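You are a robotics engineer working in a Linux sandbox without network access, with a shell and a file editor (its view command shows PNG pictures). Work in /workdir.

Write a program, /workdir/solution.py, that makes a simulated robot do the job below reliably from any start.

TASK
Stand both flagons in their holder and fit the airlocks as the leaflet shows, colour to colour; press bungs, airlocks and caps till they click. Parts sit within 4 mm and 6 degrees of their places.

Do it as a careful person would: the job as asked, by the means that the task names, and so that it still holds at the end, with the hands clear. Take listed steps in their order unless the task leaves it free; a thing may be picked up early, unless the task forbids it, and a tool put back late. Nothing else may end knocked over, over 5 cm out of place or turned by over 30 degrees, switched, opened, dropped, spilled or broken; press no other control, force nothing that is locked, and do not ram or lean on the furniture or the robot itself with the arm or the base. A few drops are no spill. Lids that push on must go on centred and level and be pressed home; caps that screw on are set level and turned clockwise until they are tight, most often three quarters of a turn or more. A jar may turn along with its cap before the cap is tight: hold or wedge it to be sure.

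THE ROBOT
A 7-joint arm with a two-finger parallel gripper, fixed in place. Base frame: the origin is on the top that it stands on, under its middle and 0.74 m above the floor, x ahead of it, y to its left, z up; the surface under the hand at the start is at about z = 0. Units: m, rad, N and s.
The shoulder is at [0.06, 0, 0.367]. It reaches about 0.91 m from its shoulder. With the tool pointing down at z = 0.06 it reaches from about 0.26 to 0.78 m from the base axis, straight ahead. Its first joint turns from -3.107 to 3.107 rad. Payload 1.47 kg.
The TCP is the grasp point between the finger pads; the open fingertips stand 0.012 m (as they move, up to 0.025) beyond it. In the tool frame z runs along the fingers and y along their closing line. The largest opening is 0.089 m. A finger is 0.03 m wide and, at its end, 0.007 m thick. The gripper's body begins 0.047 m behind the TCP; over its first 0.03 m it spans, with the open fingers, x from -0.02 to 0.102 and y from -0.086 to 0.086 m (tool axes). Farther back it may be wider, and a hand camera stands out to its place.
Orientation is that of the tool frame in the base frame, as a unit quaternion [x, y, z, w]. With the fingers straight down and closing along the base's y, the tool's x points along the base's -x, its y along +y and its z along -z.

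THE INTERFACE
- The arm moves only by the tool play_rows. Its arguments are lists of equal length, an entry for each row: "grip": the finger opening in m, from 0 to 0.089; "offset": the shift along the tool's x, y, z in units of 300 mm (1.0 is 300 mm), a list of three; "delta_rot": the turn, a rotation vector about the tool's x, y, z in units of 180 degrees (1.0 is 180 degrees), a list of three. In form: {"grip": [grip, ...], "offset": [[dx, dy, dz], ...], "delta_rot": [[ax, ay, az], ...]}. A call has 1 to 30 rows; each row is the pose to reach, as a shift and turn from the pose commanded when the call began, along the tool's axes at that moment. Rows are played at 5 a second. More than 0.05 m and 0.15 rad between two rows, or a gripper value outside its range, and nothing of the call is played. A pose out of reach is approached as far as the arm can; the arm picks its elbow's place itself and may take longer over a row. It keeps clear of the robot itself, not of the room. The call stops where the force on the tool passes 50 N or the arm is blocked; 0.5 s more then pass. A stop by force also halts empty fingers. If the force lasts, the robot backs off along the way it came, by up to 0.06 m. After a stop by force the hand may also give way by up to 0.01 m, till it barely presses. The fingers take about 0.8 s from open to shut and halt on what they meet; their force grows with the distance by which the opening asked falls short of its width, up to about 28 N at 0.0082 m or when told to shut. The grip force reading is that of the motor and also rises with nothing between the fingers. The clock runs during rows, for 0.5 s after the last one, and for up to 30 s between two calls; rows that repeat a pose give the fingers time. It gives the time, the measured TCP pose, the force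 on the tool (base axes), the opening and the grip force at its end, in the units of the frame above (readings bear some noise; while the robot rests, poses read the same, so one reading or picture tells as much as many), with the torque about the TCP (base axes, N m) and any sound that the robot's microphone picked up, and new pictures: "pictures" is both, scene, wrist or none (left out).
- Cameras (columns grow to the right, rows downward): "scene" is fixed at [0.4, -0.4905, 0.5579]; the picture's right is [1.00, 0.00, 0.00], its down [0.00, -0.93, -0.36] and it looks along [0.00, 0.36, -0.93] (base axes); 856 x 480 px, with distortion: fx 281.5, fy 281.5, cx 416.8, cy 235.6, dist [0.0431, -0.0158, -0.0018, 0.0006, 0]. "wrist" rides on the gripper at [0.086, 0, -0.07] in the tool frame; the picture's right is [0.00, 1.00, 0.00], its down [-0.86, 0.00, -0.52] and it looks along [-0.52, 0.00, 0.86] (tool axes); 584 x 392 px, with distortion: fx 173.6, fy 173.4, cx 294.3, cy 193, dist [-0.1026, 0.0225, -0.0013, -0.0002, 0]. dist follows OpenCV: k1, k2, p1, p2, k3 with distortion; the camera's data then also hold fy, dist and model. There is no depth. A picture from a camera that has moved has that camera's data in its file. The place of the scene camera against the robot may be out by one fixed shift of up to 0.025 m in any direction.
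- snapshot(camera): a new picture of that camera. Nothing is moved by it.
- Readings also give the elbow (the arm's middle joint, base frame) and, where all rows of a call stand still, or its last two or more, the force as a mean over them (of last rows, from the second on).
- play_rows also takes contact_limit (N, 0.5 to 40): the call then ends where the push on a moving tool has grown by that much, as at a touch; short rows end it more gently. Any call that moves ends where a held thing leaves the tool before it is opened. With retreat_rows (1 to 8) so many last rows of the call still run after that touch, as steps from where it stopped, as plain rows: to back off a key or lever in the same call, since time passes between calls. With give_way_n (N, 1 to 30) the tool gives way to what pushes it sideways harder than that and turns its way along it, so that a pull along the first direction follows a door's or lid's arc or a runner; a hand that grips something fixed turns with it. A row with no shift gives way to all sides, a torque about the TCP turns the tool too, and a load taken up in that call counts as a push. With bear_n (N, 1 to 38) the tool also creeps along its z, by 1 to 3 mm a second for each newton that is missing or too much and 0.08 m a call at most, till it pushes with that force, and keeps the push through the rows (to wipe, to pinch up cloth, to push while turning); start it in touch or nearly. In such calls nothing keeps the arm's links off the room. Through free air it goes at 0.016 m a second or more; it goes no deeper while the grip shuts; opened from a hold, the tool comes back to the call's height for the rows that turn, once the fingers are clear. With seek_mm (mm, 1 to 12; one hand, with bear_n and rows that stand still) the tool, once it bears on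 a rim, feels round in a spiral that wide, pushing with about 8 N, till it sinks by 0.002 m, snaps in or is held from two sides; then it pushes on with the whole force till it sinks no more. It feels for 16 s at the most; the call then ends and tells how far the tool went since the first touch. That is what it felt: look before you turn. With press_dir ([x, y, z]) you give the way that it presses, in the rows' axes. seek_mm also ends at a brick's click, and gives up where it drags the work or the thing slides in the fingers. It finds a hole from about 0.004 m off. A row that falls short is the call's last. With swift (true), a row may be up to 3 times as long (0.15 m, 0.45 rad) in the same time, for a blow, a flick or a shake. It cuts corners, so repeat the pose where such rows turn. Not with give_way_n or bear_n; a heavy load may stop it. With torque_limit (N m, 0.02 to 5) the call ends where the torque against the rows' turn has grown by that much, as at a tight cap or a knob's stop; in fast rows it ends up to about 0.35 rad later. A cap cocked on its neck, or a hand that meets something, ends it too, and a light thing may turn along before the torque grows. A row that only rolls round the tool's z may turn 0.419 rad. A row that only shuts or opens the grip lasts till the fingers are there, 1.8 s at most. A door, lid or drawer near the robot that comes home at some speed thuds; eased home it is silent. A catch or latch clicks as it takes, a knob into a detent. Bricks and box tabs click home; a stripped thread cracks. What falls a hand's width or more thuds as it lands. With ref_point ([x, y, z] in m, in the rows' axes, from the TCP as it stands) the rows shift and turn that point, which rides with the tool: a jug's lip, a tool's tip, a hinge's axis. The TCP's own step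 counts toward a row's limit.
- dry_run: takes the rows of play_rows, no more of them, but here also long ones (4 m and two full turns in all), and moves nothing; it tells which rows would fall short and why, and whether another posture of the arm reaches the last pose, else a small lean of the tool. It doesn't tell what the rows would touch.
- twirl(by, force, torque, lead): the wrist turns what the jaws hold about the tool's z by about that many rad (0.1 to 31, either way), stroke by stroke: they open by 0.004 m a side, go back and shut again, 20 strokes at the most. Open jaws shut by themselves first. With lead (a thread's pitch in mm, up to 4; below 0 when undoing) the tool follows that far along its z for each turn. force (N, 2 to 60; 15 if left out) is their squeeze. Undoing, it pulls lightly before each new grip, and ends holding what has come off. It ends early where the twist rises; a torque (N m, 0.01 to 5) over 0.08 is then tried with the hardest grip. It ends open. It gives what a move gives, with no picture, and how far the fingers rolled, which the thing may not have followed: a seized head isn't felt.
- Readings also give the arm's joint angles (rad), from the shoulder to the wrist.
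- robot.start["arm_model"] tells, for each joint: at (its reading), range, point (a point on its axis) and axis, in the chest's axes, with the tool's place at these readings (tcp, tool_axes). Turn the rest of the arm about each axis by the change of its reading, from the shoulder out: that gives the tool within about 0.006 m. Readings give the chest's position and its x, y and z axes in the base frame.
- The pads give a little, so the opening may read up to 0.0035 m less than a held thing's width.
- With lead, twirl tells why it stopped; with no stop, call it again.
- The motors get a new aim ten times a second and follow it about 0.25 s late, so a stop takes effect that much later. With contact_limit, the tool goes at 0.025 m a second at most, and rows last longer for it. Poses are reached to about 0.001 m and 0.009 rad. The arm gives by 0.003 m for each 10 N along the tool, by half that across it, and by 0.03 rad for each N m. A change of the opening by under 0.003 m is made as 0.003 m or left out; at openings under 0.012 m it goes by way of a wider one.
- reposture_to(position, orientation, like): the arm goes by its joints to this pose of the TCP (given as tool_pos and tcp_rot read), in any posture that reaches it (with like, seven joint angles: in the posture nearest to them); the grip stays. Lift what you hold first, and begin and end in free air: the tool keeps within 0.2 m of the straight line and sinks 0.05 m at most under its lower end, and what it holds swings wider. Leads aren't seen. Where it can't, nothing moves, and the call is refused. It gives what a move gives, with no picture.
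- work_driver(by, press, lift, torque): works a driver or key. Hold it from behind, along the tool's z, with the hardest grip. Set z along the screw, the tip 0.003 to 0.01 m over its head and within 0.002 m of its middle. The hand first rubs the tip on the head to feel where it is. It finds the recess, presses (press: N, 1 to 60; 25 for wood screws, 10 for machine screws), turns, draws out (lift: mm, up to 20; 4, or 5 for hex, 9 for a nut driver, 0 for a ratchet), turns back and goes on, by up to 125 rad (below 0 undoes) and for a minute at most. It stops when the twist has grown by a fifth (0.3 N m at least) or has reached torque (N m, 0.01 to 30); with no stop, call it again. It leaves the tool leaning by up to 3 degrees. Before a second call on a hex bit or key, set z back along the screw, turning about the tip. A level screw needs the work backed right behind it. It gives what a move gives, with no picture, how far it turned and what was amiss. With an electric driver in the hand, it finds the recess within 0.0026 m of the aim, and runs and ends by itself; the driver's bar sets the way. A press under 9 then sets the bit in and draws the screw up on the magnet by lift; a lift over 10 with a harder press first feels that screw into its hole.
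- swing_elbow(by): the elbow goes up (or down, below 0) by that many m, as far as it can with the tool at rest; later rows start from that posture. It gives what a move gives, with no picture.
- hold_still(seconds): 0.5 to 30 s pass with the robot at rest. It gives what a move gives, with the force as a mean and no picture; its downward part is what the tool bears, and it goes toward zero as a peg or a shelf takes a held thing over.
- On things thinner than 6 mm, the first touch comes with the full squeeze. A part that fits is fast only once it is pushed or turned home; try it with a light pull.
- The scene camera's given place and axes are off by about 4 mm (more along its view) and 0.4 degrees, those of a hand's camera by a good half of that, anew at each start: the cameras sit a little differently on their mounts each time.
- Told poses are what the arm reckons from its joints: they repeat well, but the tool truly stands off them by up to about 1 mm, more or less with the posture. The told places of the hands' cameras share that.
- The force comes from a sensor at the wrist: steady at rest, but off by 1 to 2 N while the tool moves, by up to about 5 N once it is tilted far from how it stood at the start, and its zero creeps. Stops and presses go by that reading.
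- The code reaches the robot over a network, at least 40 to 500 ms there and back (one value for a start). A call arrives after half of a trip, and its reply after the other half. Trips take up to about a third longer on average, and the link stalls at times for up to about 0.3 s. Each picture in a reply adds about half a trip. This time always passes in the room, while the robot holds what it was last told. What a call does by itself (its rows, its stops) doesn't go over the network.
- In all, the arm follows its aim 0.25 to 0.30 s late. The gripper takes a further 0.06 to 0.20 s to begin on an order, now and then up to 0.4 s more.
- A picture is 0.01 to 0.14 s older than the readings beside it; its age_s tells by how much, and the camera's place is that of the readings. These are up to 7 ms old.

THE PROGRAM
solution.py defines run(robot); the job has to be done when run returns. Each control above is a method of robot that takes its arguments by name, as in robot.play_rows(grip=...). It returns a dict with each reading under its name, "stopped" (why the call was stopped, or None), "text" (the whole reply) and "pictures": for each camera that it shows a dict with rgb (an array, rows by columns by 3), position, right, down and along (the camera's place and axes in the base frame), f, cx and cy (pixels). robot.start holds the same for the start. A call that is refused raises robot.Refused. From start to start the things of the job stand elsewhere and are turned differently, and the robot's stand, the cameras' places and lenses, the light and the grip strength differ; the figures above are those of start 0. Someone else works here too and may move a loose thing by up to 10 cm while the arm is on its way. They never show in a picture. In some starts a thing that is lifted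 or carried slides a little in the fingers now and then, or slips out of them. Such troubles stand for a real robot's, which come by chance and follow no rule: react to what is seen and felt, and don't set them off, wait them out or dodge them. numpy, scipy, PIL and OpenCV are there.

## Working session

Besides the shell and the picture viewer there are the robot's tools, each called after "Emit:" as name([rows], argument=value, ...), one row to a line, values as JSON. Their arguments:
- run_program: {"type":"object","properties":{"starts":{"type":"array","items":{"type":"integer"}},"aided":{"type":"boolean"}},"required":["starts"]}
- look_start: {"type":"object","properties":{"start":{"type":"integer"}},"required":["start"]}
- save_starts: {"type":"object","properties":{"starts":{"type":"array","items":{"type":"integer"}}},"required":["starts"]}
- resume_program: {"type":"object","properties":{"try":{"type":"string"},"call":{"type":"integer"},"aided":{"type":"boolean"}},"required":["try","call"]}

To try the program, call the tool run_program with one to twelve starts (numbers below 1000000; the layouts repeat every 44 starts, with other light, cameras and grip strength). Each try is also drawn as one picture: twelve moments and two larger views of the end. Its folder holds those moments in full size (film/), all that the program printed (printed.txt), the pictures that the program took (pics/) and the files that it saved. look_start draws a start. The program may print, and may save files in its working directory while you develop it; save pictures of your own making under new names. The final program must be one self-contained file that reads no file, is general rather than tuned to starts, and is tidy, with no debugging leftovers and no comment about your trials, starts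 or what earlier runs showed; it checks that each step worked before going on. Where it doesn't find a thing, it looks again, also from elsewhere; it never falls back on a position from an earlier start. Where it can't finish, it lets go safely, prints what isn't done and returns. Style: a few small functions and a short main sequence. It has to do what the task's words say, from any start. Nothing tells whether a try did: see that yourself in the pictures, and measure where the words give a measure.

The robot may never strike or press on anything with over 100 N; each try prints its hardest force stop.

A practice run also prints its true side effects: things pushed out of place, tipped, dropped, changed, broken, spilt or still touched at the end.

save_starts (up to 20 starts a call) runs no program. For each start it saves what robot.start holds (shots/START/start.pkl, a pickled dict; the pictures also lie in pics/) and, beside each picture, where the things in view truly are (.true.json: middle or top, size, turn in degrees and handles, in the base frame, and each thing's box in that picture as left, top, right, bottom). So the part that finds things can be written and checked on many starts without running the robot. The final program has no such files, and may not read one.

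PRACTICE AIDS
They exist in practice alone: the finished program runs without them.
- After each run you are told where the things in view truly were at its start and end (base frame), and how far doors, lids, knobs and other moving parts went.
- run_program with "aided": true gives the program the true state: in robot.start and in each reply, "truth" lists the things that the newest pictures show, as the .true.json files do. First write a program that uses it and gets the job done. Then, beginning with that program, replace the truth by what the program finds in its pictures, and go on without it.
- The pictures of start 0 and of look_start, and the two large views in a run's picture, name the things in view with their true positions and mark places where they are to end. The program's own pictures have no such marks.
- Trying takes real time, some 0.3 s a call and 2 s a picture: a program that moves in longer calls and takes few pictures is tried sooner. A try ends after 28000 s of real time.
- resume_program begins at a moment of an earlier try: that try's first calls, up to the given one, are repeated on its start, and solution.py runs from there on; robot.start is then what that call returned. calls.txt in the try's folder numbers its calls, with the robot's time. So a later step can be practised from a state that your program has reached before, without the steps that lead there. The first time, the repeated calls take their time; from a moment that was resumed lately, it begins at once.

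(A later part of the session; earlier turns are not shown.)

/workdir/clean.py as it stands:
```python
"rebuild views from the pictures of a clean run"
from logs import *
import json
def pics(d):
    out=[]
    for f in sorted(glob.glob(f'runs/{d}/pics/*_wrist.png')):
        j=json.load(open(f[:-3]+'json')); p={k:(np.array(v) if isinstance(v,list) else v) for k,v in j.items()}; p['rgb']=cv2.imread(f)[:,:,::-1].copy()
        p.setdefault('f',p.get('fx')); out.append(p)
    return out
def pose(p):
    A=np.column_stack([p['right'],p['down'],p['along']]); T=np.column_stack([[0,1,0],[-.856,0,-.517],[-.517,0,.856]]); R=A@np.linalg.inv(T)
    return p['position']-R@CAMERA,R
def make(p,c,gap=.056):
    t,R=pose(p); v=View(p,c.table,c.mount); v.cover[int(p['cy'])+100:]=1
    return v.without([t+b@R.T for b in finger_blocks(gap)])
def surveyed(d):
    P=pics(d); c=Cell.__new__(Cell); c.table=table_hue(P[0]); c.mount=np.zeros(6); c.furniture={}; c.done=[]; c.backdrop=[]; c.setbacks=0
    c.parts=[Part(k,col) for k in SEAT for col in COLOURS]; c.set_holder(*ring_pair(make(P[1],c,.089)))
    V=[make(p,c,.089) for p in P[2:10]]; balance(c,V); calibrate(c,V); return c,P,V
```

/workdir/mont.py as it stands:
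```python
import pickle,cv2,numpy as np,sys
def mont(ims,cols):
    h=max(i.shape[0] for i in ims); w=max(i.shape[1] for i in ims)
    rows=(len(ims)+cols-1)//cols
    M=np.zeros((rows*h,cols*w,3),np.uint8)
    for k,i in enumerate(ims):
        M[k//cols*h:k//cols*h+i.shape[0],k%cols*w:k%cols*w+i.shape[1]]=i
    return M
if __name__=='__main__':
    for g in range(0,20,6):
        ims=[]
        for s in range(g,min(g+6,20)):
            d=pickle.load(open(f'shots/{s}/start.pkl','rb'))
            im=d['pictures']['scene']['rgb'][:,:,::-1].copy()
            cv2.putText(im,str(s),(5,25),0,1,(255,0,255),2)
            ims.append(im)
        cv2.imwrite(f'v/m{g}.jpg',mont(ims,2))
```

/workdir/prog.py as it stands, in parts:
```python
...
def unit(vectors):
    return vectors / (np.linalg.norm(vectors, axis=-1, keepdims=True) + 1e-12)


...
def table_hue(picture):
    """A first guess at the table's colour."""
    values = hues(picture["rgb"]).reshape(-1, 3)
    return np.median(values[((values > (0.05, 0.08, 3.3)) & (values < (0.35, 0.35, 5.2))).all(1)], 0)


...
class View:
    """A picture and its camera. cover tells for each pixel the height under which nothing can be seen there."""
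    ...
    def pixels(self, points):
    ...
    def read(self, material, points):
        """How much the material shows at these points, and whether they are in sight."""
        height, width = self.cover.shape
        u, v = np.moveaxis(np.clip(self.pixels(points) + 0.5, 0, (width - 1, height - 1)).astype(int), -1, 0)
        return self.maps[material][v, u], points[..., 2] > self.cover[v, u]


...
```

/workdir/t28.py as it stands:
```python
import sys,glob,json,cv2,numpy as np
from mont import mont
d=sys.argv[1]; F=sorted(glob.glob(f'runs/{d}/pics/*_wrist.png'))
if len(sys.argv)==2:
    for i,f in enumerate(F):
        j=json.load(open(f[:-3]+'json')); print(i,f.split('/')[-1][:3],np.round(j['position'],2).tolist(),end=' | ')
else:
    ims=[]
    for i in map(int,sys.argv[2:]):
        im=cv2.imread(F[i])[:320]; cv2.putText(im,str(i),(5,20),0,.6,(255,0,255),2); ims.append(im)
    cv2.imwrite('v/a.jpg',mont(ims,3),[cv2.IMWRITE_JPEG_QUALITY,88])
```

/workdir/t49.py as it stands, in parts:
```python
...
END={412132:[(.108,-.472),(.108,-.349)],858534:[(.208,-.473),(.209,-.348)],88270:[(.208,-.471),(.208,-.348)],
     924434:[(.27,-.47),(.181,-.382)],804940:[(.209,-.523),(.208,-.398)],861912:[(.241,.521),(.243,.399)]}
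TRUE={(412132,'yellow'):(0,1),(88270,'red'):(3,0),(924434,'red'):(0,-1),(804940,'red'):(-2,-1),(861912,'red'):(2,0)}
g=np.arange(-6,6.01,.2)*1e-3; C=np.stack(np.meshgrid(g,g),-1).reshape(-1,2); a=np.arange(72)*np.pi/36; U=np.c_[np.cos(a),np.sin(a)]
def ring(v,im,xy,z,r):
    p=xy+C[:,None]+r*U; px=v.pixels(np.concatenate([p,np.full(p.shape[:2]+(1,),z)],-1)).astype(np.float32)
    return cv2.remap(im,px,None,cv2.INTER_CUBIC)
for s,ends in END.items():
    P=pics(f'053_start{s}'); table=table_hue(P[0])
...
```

View /workdir/runs/053_start697259/film.png

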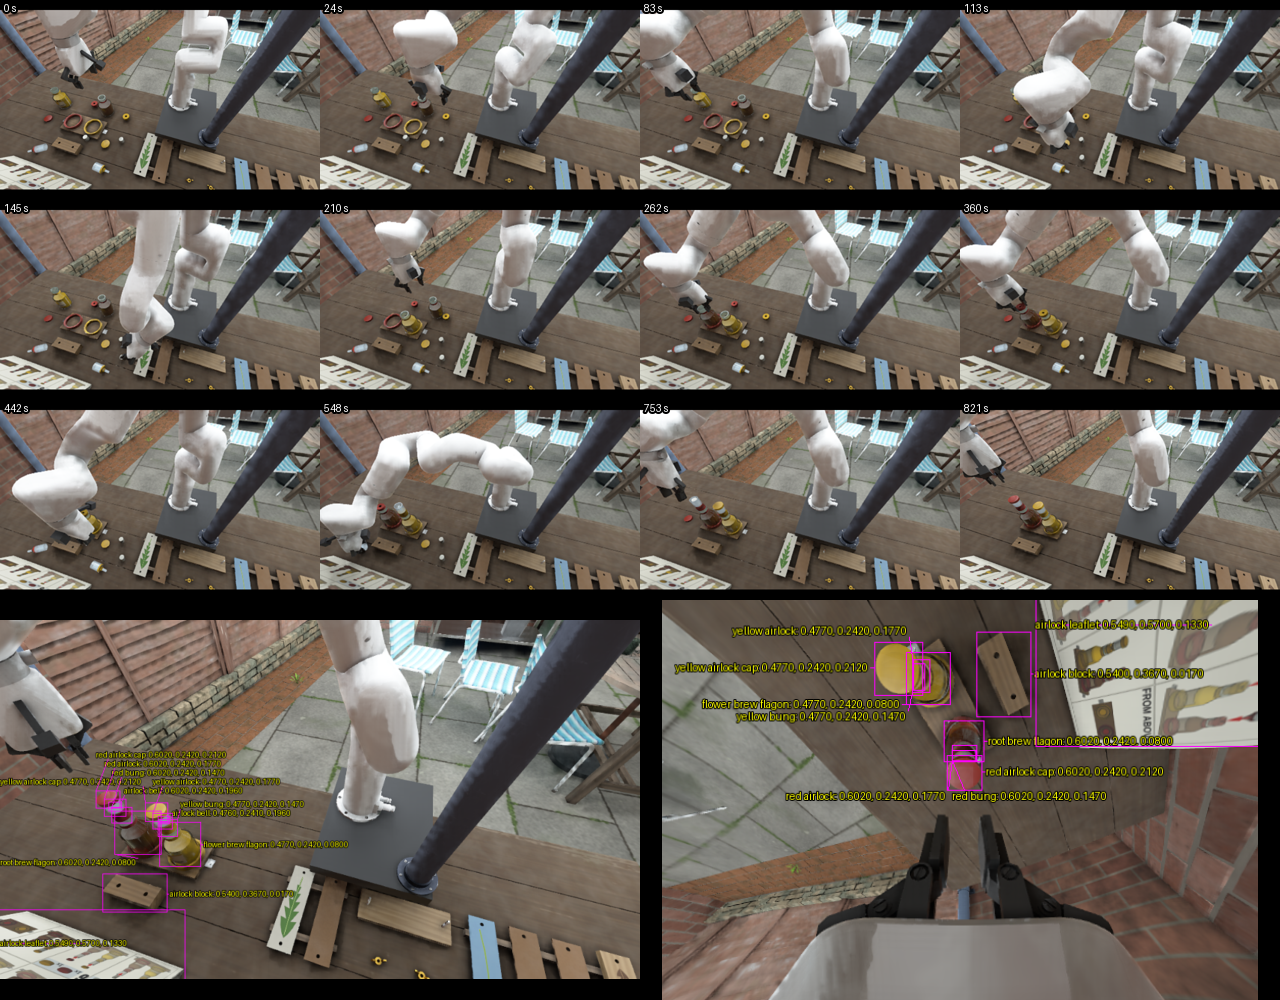

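View /workdir/runs/053_start804940/film.png

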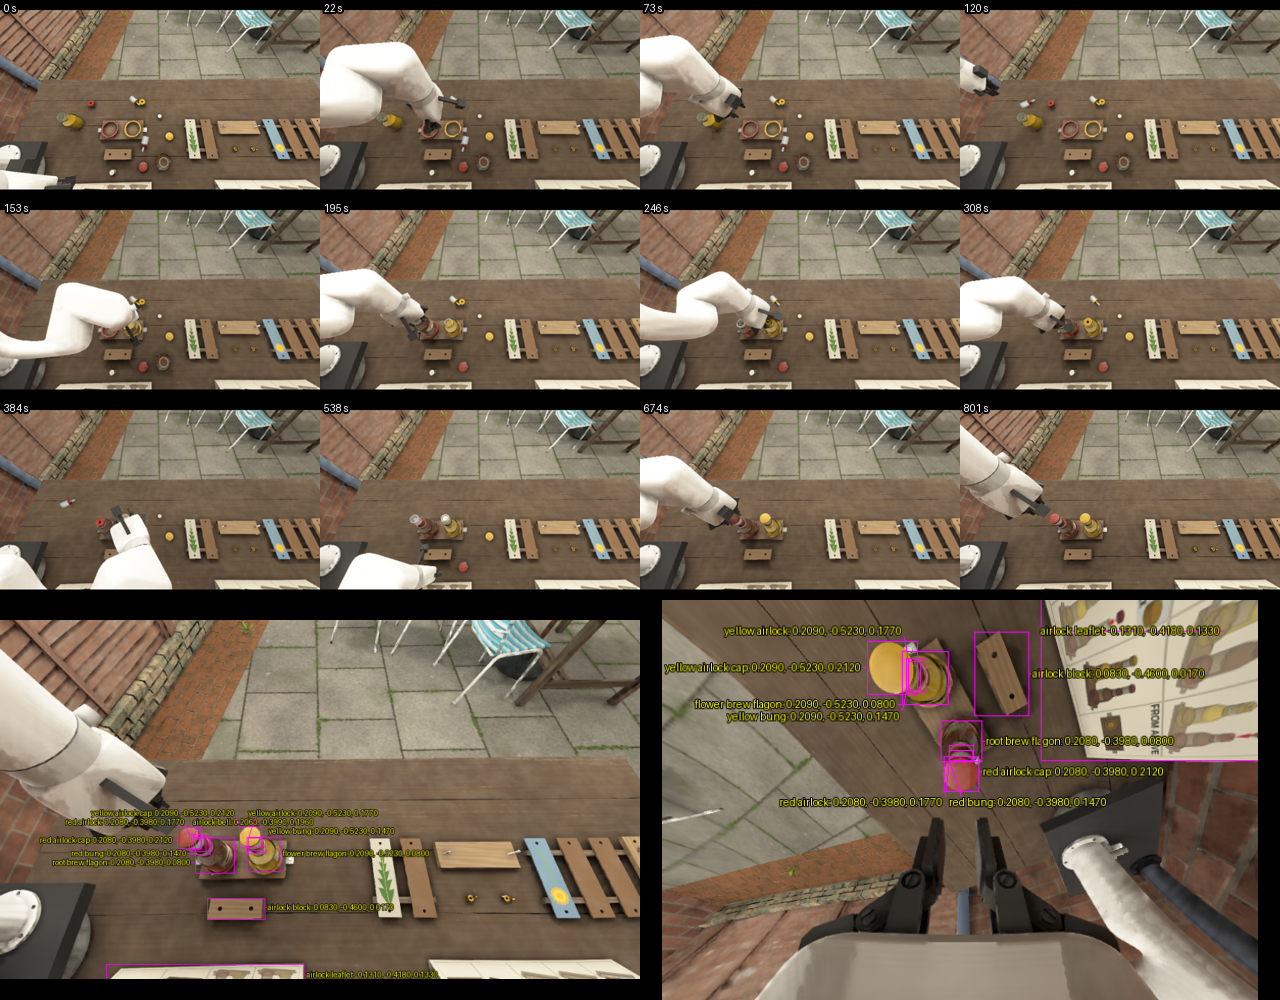

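```bash
cd /workdir && cat > t50.py <<'E'
exec(open('t49.py').read().split('for s,ends in END')[0])
from mont import mont
P=pics('053_start412132'); table=table_hue(P[0]); xy=np.array([.108,-.349]); ims=[]
for i in range(45,54):
    d=P[i]['position']-np.r_[xy,.212]; v=View(P[i],table,np.zeros(6)); u=v.pixels(np.r_[xy,.212][None])[0]
    if not (30<u[0]<554 and 30<u[1]<300): continue
    im=P[i]['rgb'].astype(np.float32).mean(2); R=lambda z,r:ring(v,im,xy,z,r)
    rim=C[np.clip(R(.214,.016)-R(.214,.018),-30,30).mean(1).argmax()]; top=C[np.clip(R(.2102,.0095)-R(.2102,.0115),-30,30).mean(1).argmax()]
    print(i,'dist %.2f'%np.linalg.norm(d),'sight',np.round(unit(d),2),'rim',np.round(rim*1e3,1),'top',np.round(top*1e3,1),'off %.1f'%np.linalg.norm((top-rim)*1e3))
    o=(u-32).astype(int); c=cv2.resize(P[i]['rgb'][o[1]:o[1]+64,o[0]:o[0]+64,::-1],None,fx=5,fy=5,interpolation=cv2.INTER_CUBIC)
    for cen,z,r,k in ((rim,.214,.017,(0,200,0)),(top,.2102,.011,(255,0,255))):
        for q in (v.pixels(np.c_[xy+cen+r*U[::3],np.full(24,z)])-o+.5)*5: cv2.circle(c,tuple(q.astype(int)),1,k,-1)
    cv2.putText(c,str(i),(4,16),0,.5,(255,0,255),1); ims.append(c)
cv2.imwrite('v/b.jpg',mont(ims[:8],4),[cv2.IMWRITE_JPEG_QUALITY,90])
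E
python3 t50.py; python3 t28.py 053_start697259 | tr '|' '\n' | sed -n 38,58p | tr '\n' '|'
```

```text
45 dist 0.15 sight [-0.53 -0.53  0.66] rim [4.  1.6] top [0. 3.] off 4.2
48 dist 0.20 sight [ 0.52 -0.63  0.57] rim [-5.  2.] top [-6.   2.8] off 1.3
49 dist 0.21 sight [ 0.41 -0.6   0.68] rim [-4.6  0.8] top [-6.   1.8] off 1.7
50 dist 0.21 sight [ 0.4  -0.59  0.7 ] rim [-3.8  1.4] top [-6.   1.6] off 2.2
53 dist 0.16 sight [0.47 0.27 0.84] rim [-3.6 -1.2] top [-6.  -0.8] off 2.4
 37 182 [0.61, 0.04, 0.15] | 38 189 [0.68, 0.22, 0.29] | 39 198 [0.69, 0.22, 0.3] | 40 212 [0.68, 0.22, 0.3] | 41 219 [0.33, 0.41, 0.23] | 42 221 [0.33, 0.41, 0.17] | 43 233 [0.44, 0.46, 0.28] | 44 236 [0.29, 0.46, 0.28] | 45 240 [0.37, 0.28, 0.28] | 46 247 [0.33, 0.41, 0.23] | 47 249 [0.33, 0.41, 0.17] | 48 259 [0.36, 0.27, 0.22] | 49 271 [0.4, 0.29, 0.35] | 50 285 [0.4, 0.29, 0.36] | 51 290 [0.71, 0.44, 0.21] | 52 292 [0.71, 0.44, 0.16] | 53 300 [0.55, 0.33, 0.19] | 54 311 [0.68, 0.27, 0.35] | 55 324 [0.68, 0.27, 0.36] | 56 330 [0.35, 0.34, 0.21] | 57 332 [0.35, 0.34, 0.15] |
```

View /workdir/v/b.jpg

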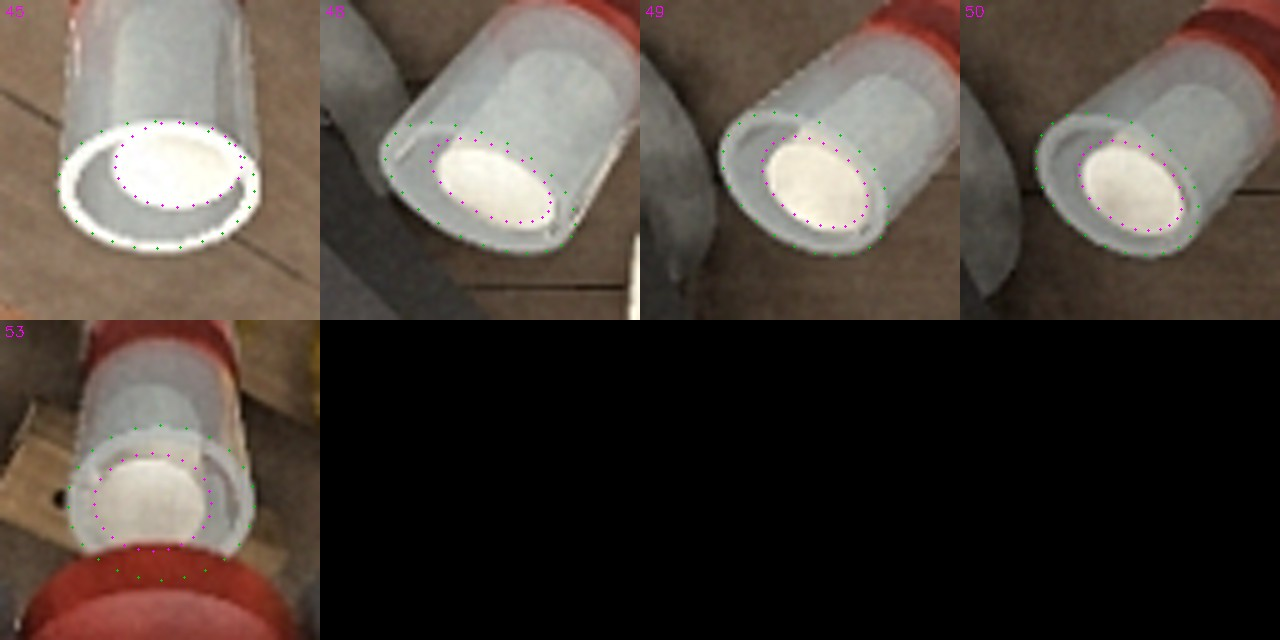

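```bash
cd /workdir && sed -i 's/np.arange(-6,6.01,.2)/np.arange(-12,12.01,.2)/; s/R(.2102,.0095)-R(.2102,.0115)/R(.2102,.0095)-R(.2102,.0112)/' t49.py t50.py && python3 t49.py && python3 t50.py && python3 t28.py 053_start697259 41 42 43 44 45 46 47 48 49
```

```text
412132 yellow offset 1.3 mm [-0.8  1. ] each [1.3] true at end (0, 1)
412132 red offset 3.2 mm [-3.  1.] each [3.8, 3.2, 2.7] true at end hidden
858534 yellow offset 2.6 mm [1.4 2.2] each [2.5, 2.7, 2.4] true at end hidden
858534 red offset 1.3 mm [ 1.  -0.8] each [0.9, 1.3, 1.3] true at end hidden
88270 yellow offset 1.6 mm [0.2 1.6] each [1.7, 1.4, 2.0] true at end hidden
88270 red offset 2.2 mm [2.2 0.4] each [2.5, 2.0] true at end (3, 0)
924434 yellow offset 0.7 mm [-0.4 -0.6] each [1.6, 1.2, 0.7] true at end hidden
924434 red offset 0.7 mm [ 0.4 -0.6] each [0.4, 0.7, 1.6] true at end (0, -1)
804940 yellow offset 1.0 mm [0.6 0.8] each [0.6, 1.0, 1.0] true at end hidden
804940 red offset 2.3 mm [-2.2 -0.6] each [1.9, 2.3, 2.3] true at end (-2, -1)
861912 yellow offset 0.6 mm [0.4 0.4] each [0.7, 0.4, 0.6] true at end hidden
861912 red offset 2.5 mm [ 2.4 -0.5] each [2.3, 2.6] true at end (2, 0)
45 dist 0.15 sight [-0.53 -0.53  0.66] rim [4.  1.6] top [0.4 2.8] off 3.8
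48 dist 0.20 sight [ 0.52 -0.63  0.57] rim [-5.  2.] top [-8.  3.] off 3.2
49 dist 0.21 sight [ 0.41 -0.6   0.68] rim [-4.6  0.8] top [-7.2  1.4] off 2.7
50 dist 0.21 sight [ 0.4  -0.59  0.7 ] rim [-3.8  1.4] top [-7.2  1.6] off 3.4
53 dist 0.16 sight [0.47 0.27 0.84] rim [-3.6 -1.2] top [-6.2 -0.8] off 2.6
```

View /workdir/v/a.jpg

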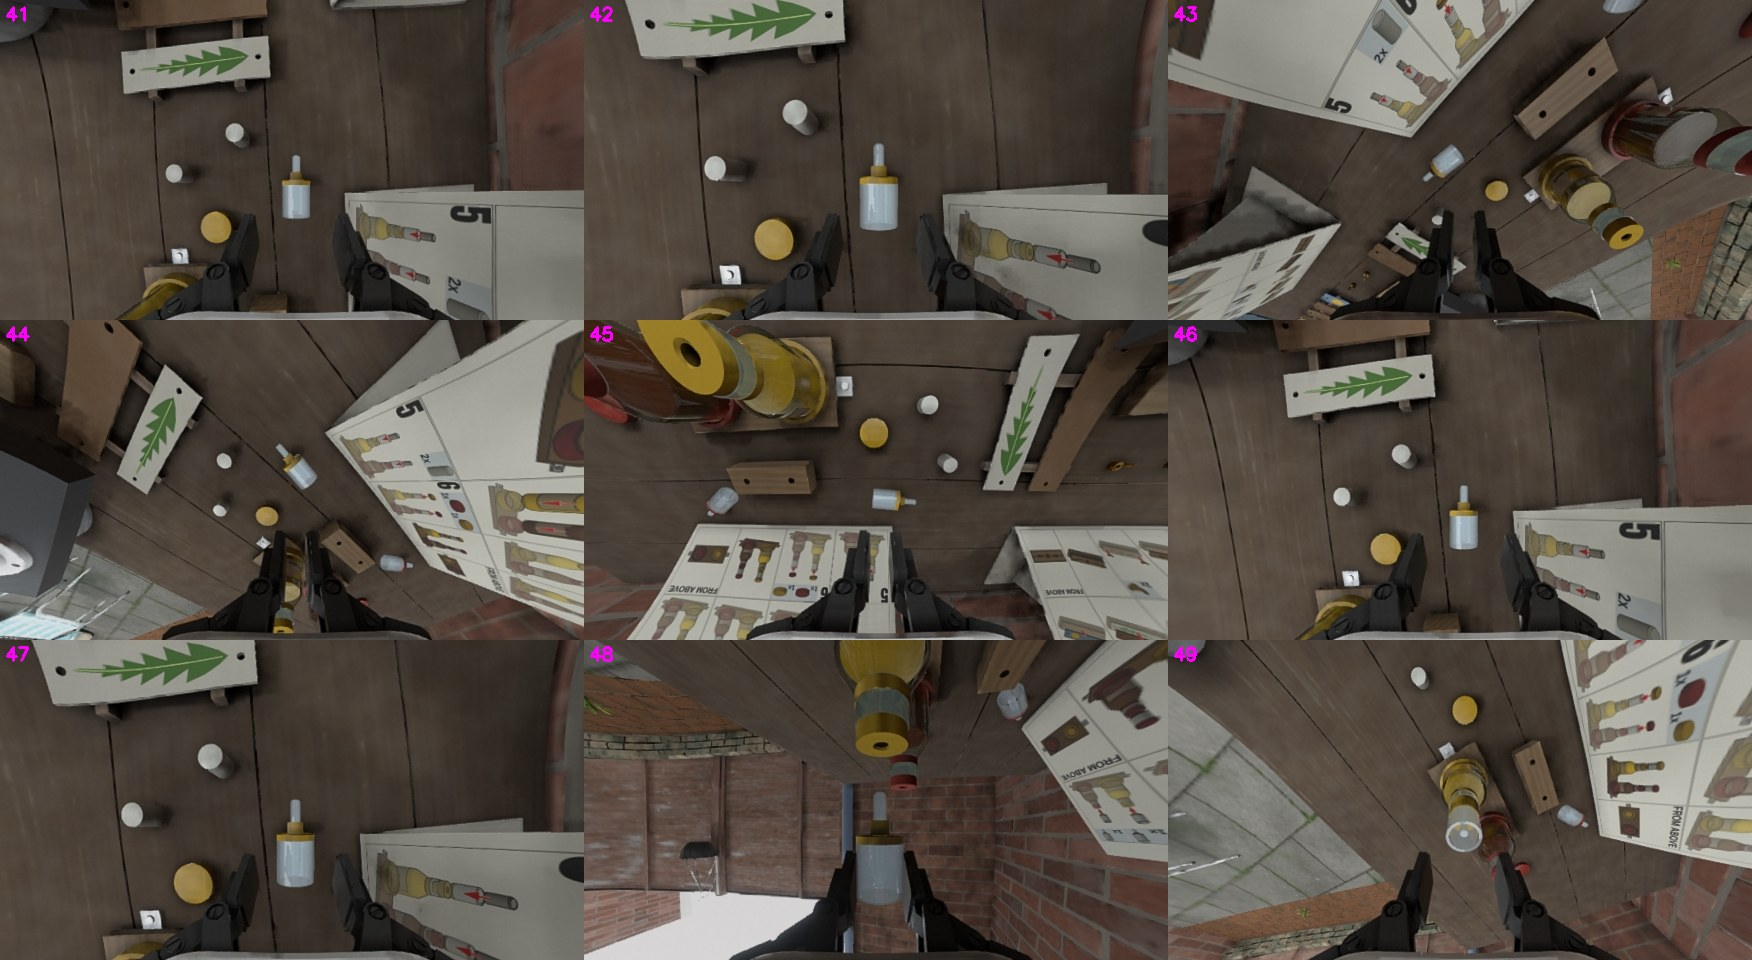

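```bash
cd /workdir && cmp solution.py final_run53.py && cmp solution.py runs/053_start637854/solution.py && echo "solution.py is the clean file of run 53"
```

```text
solution.py is the clean file of run 53
```

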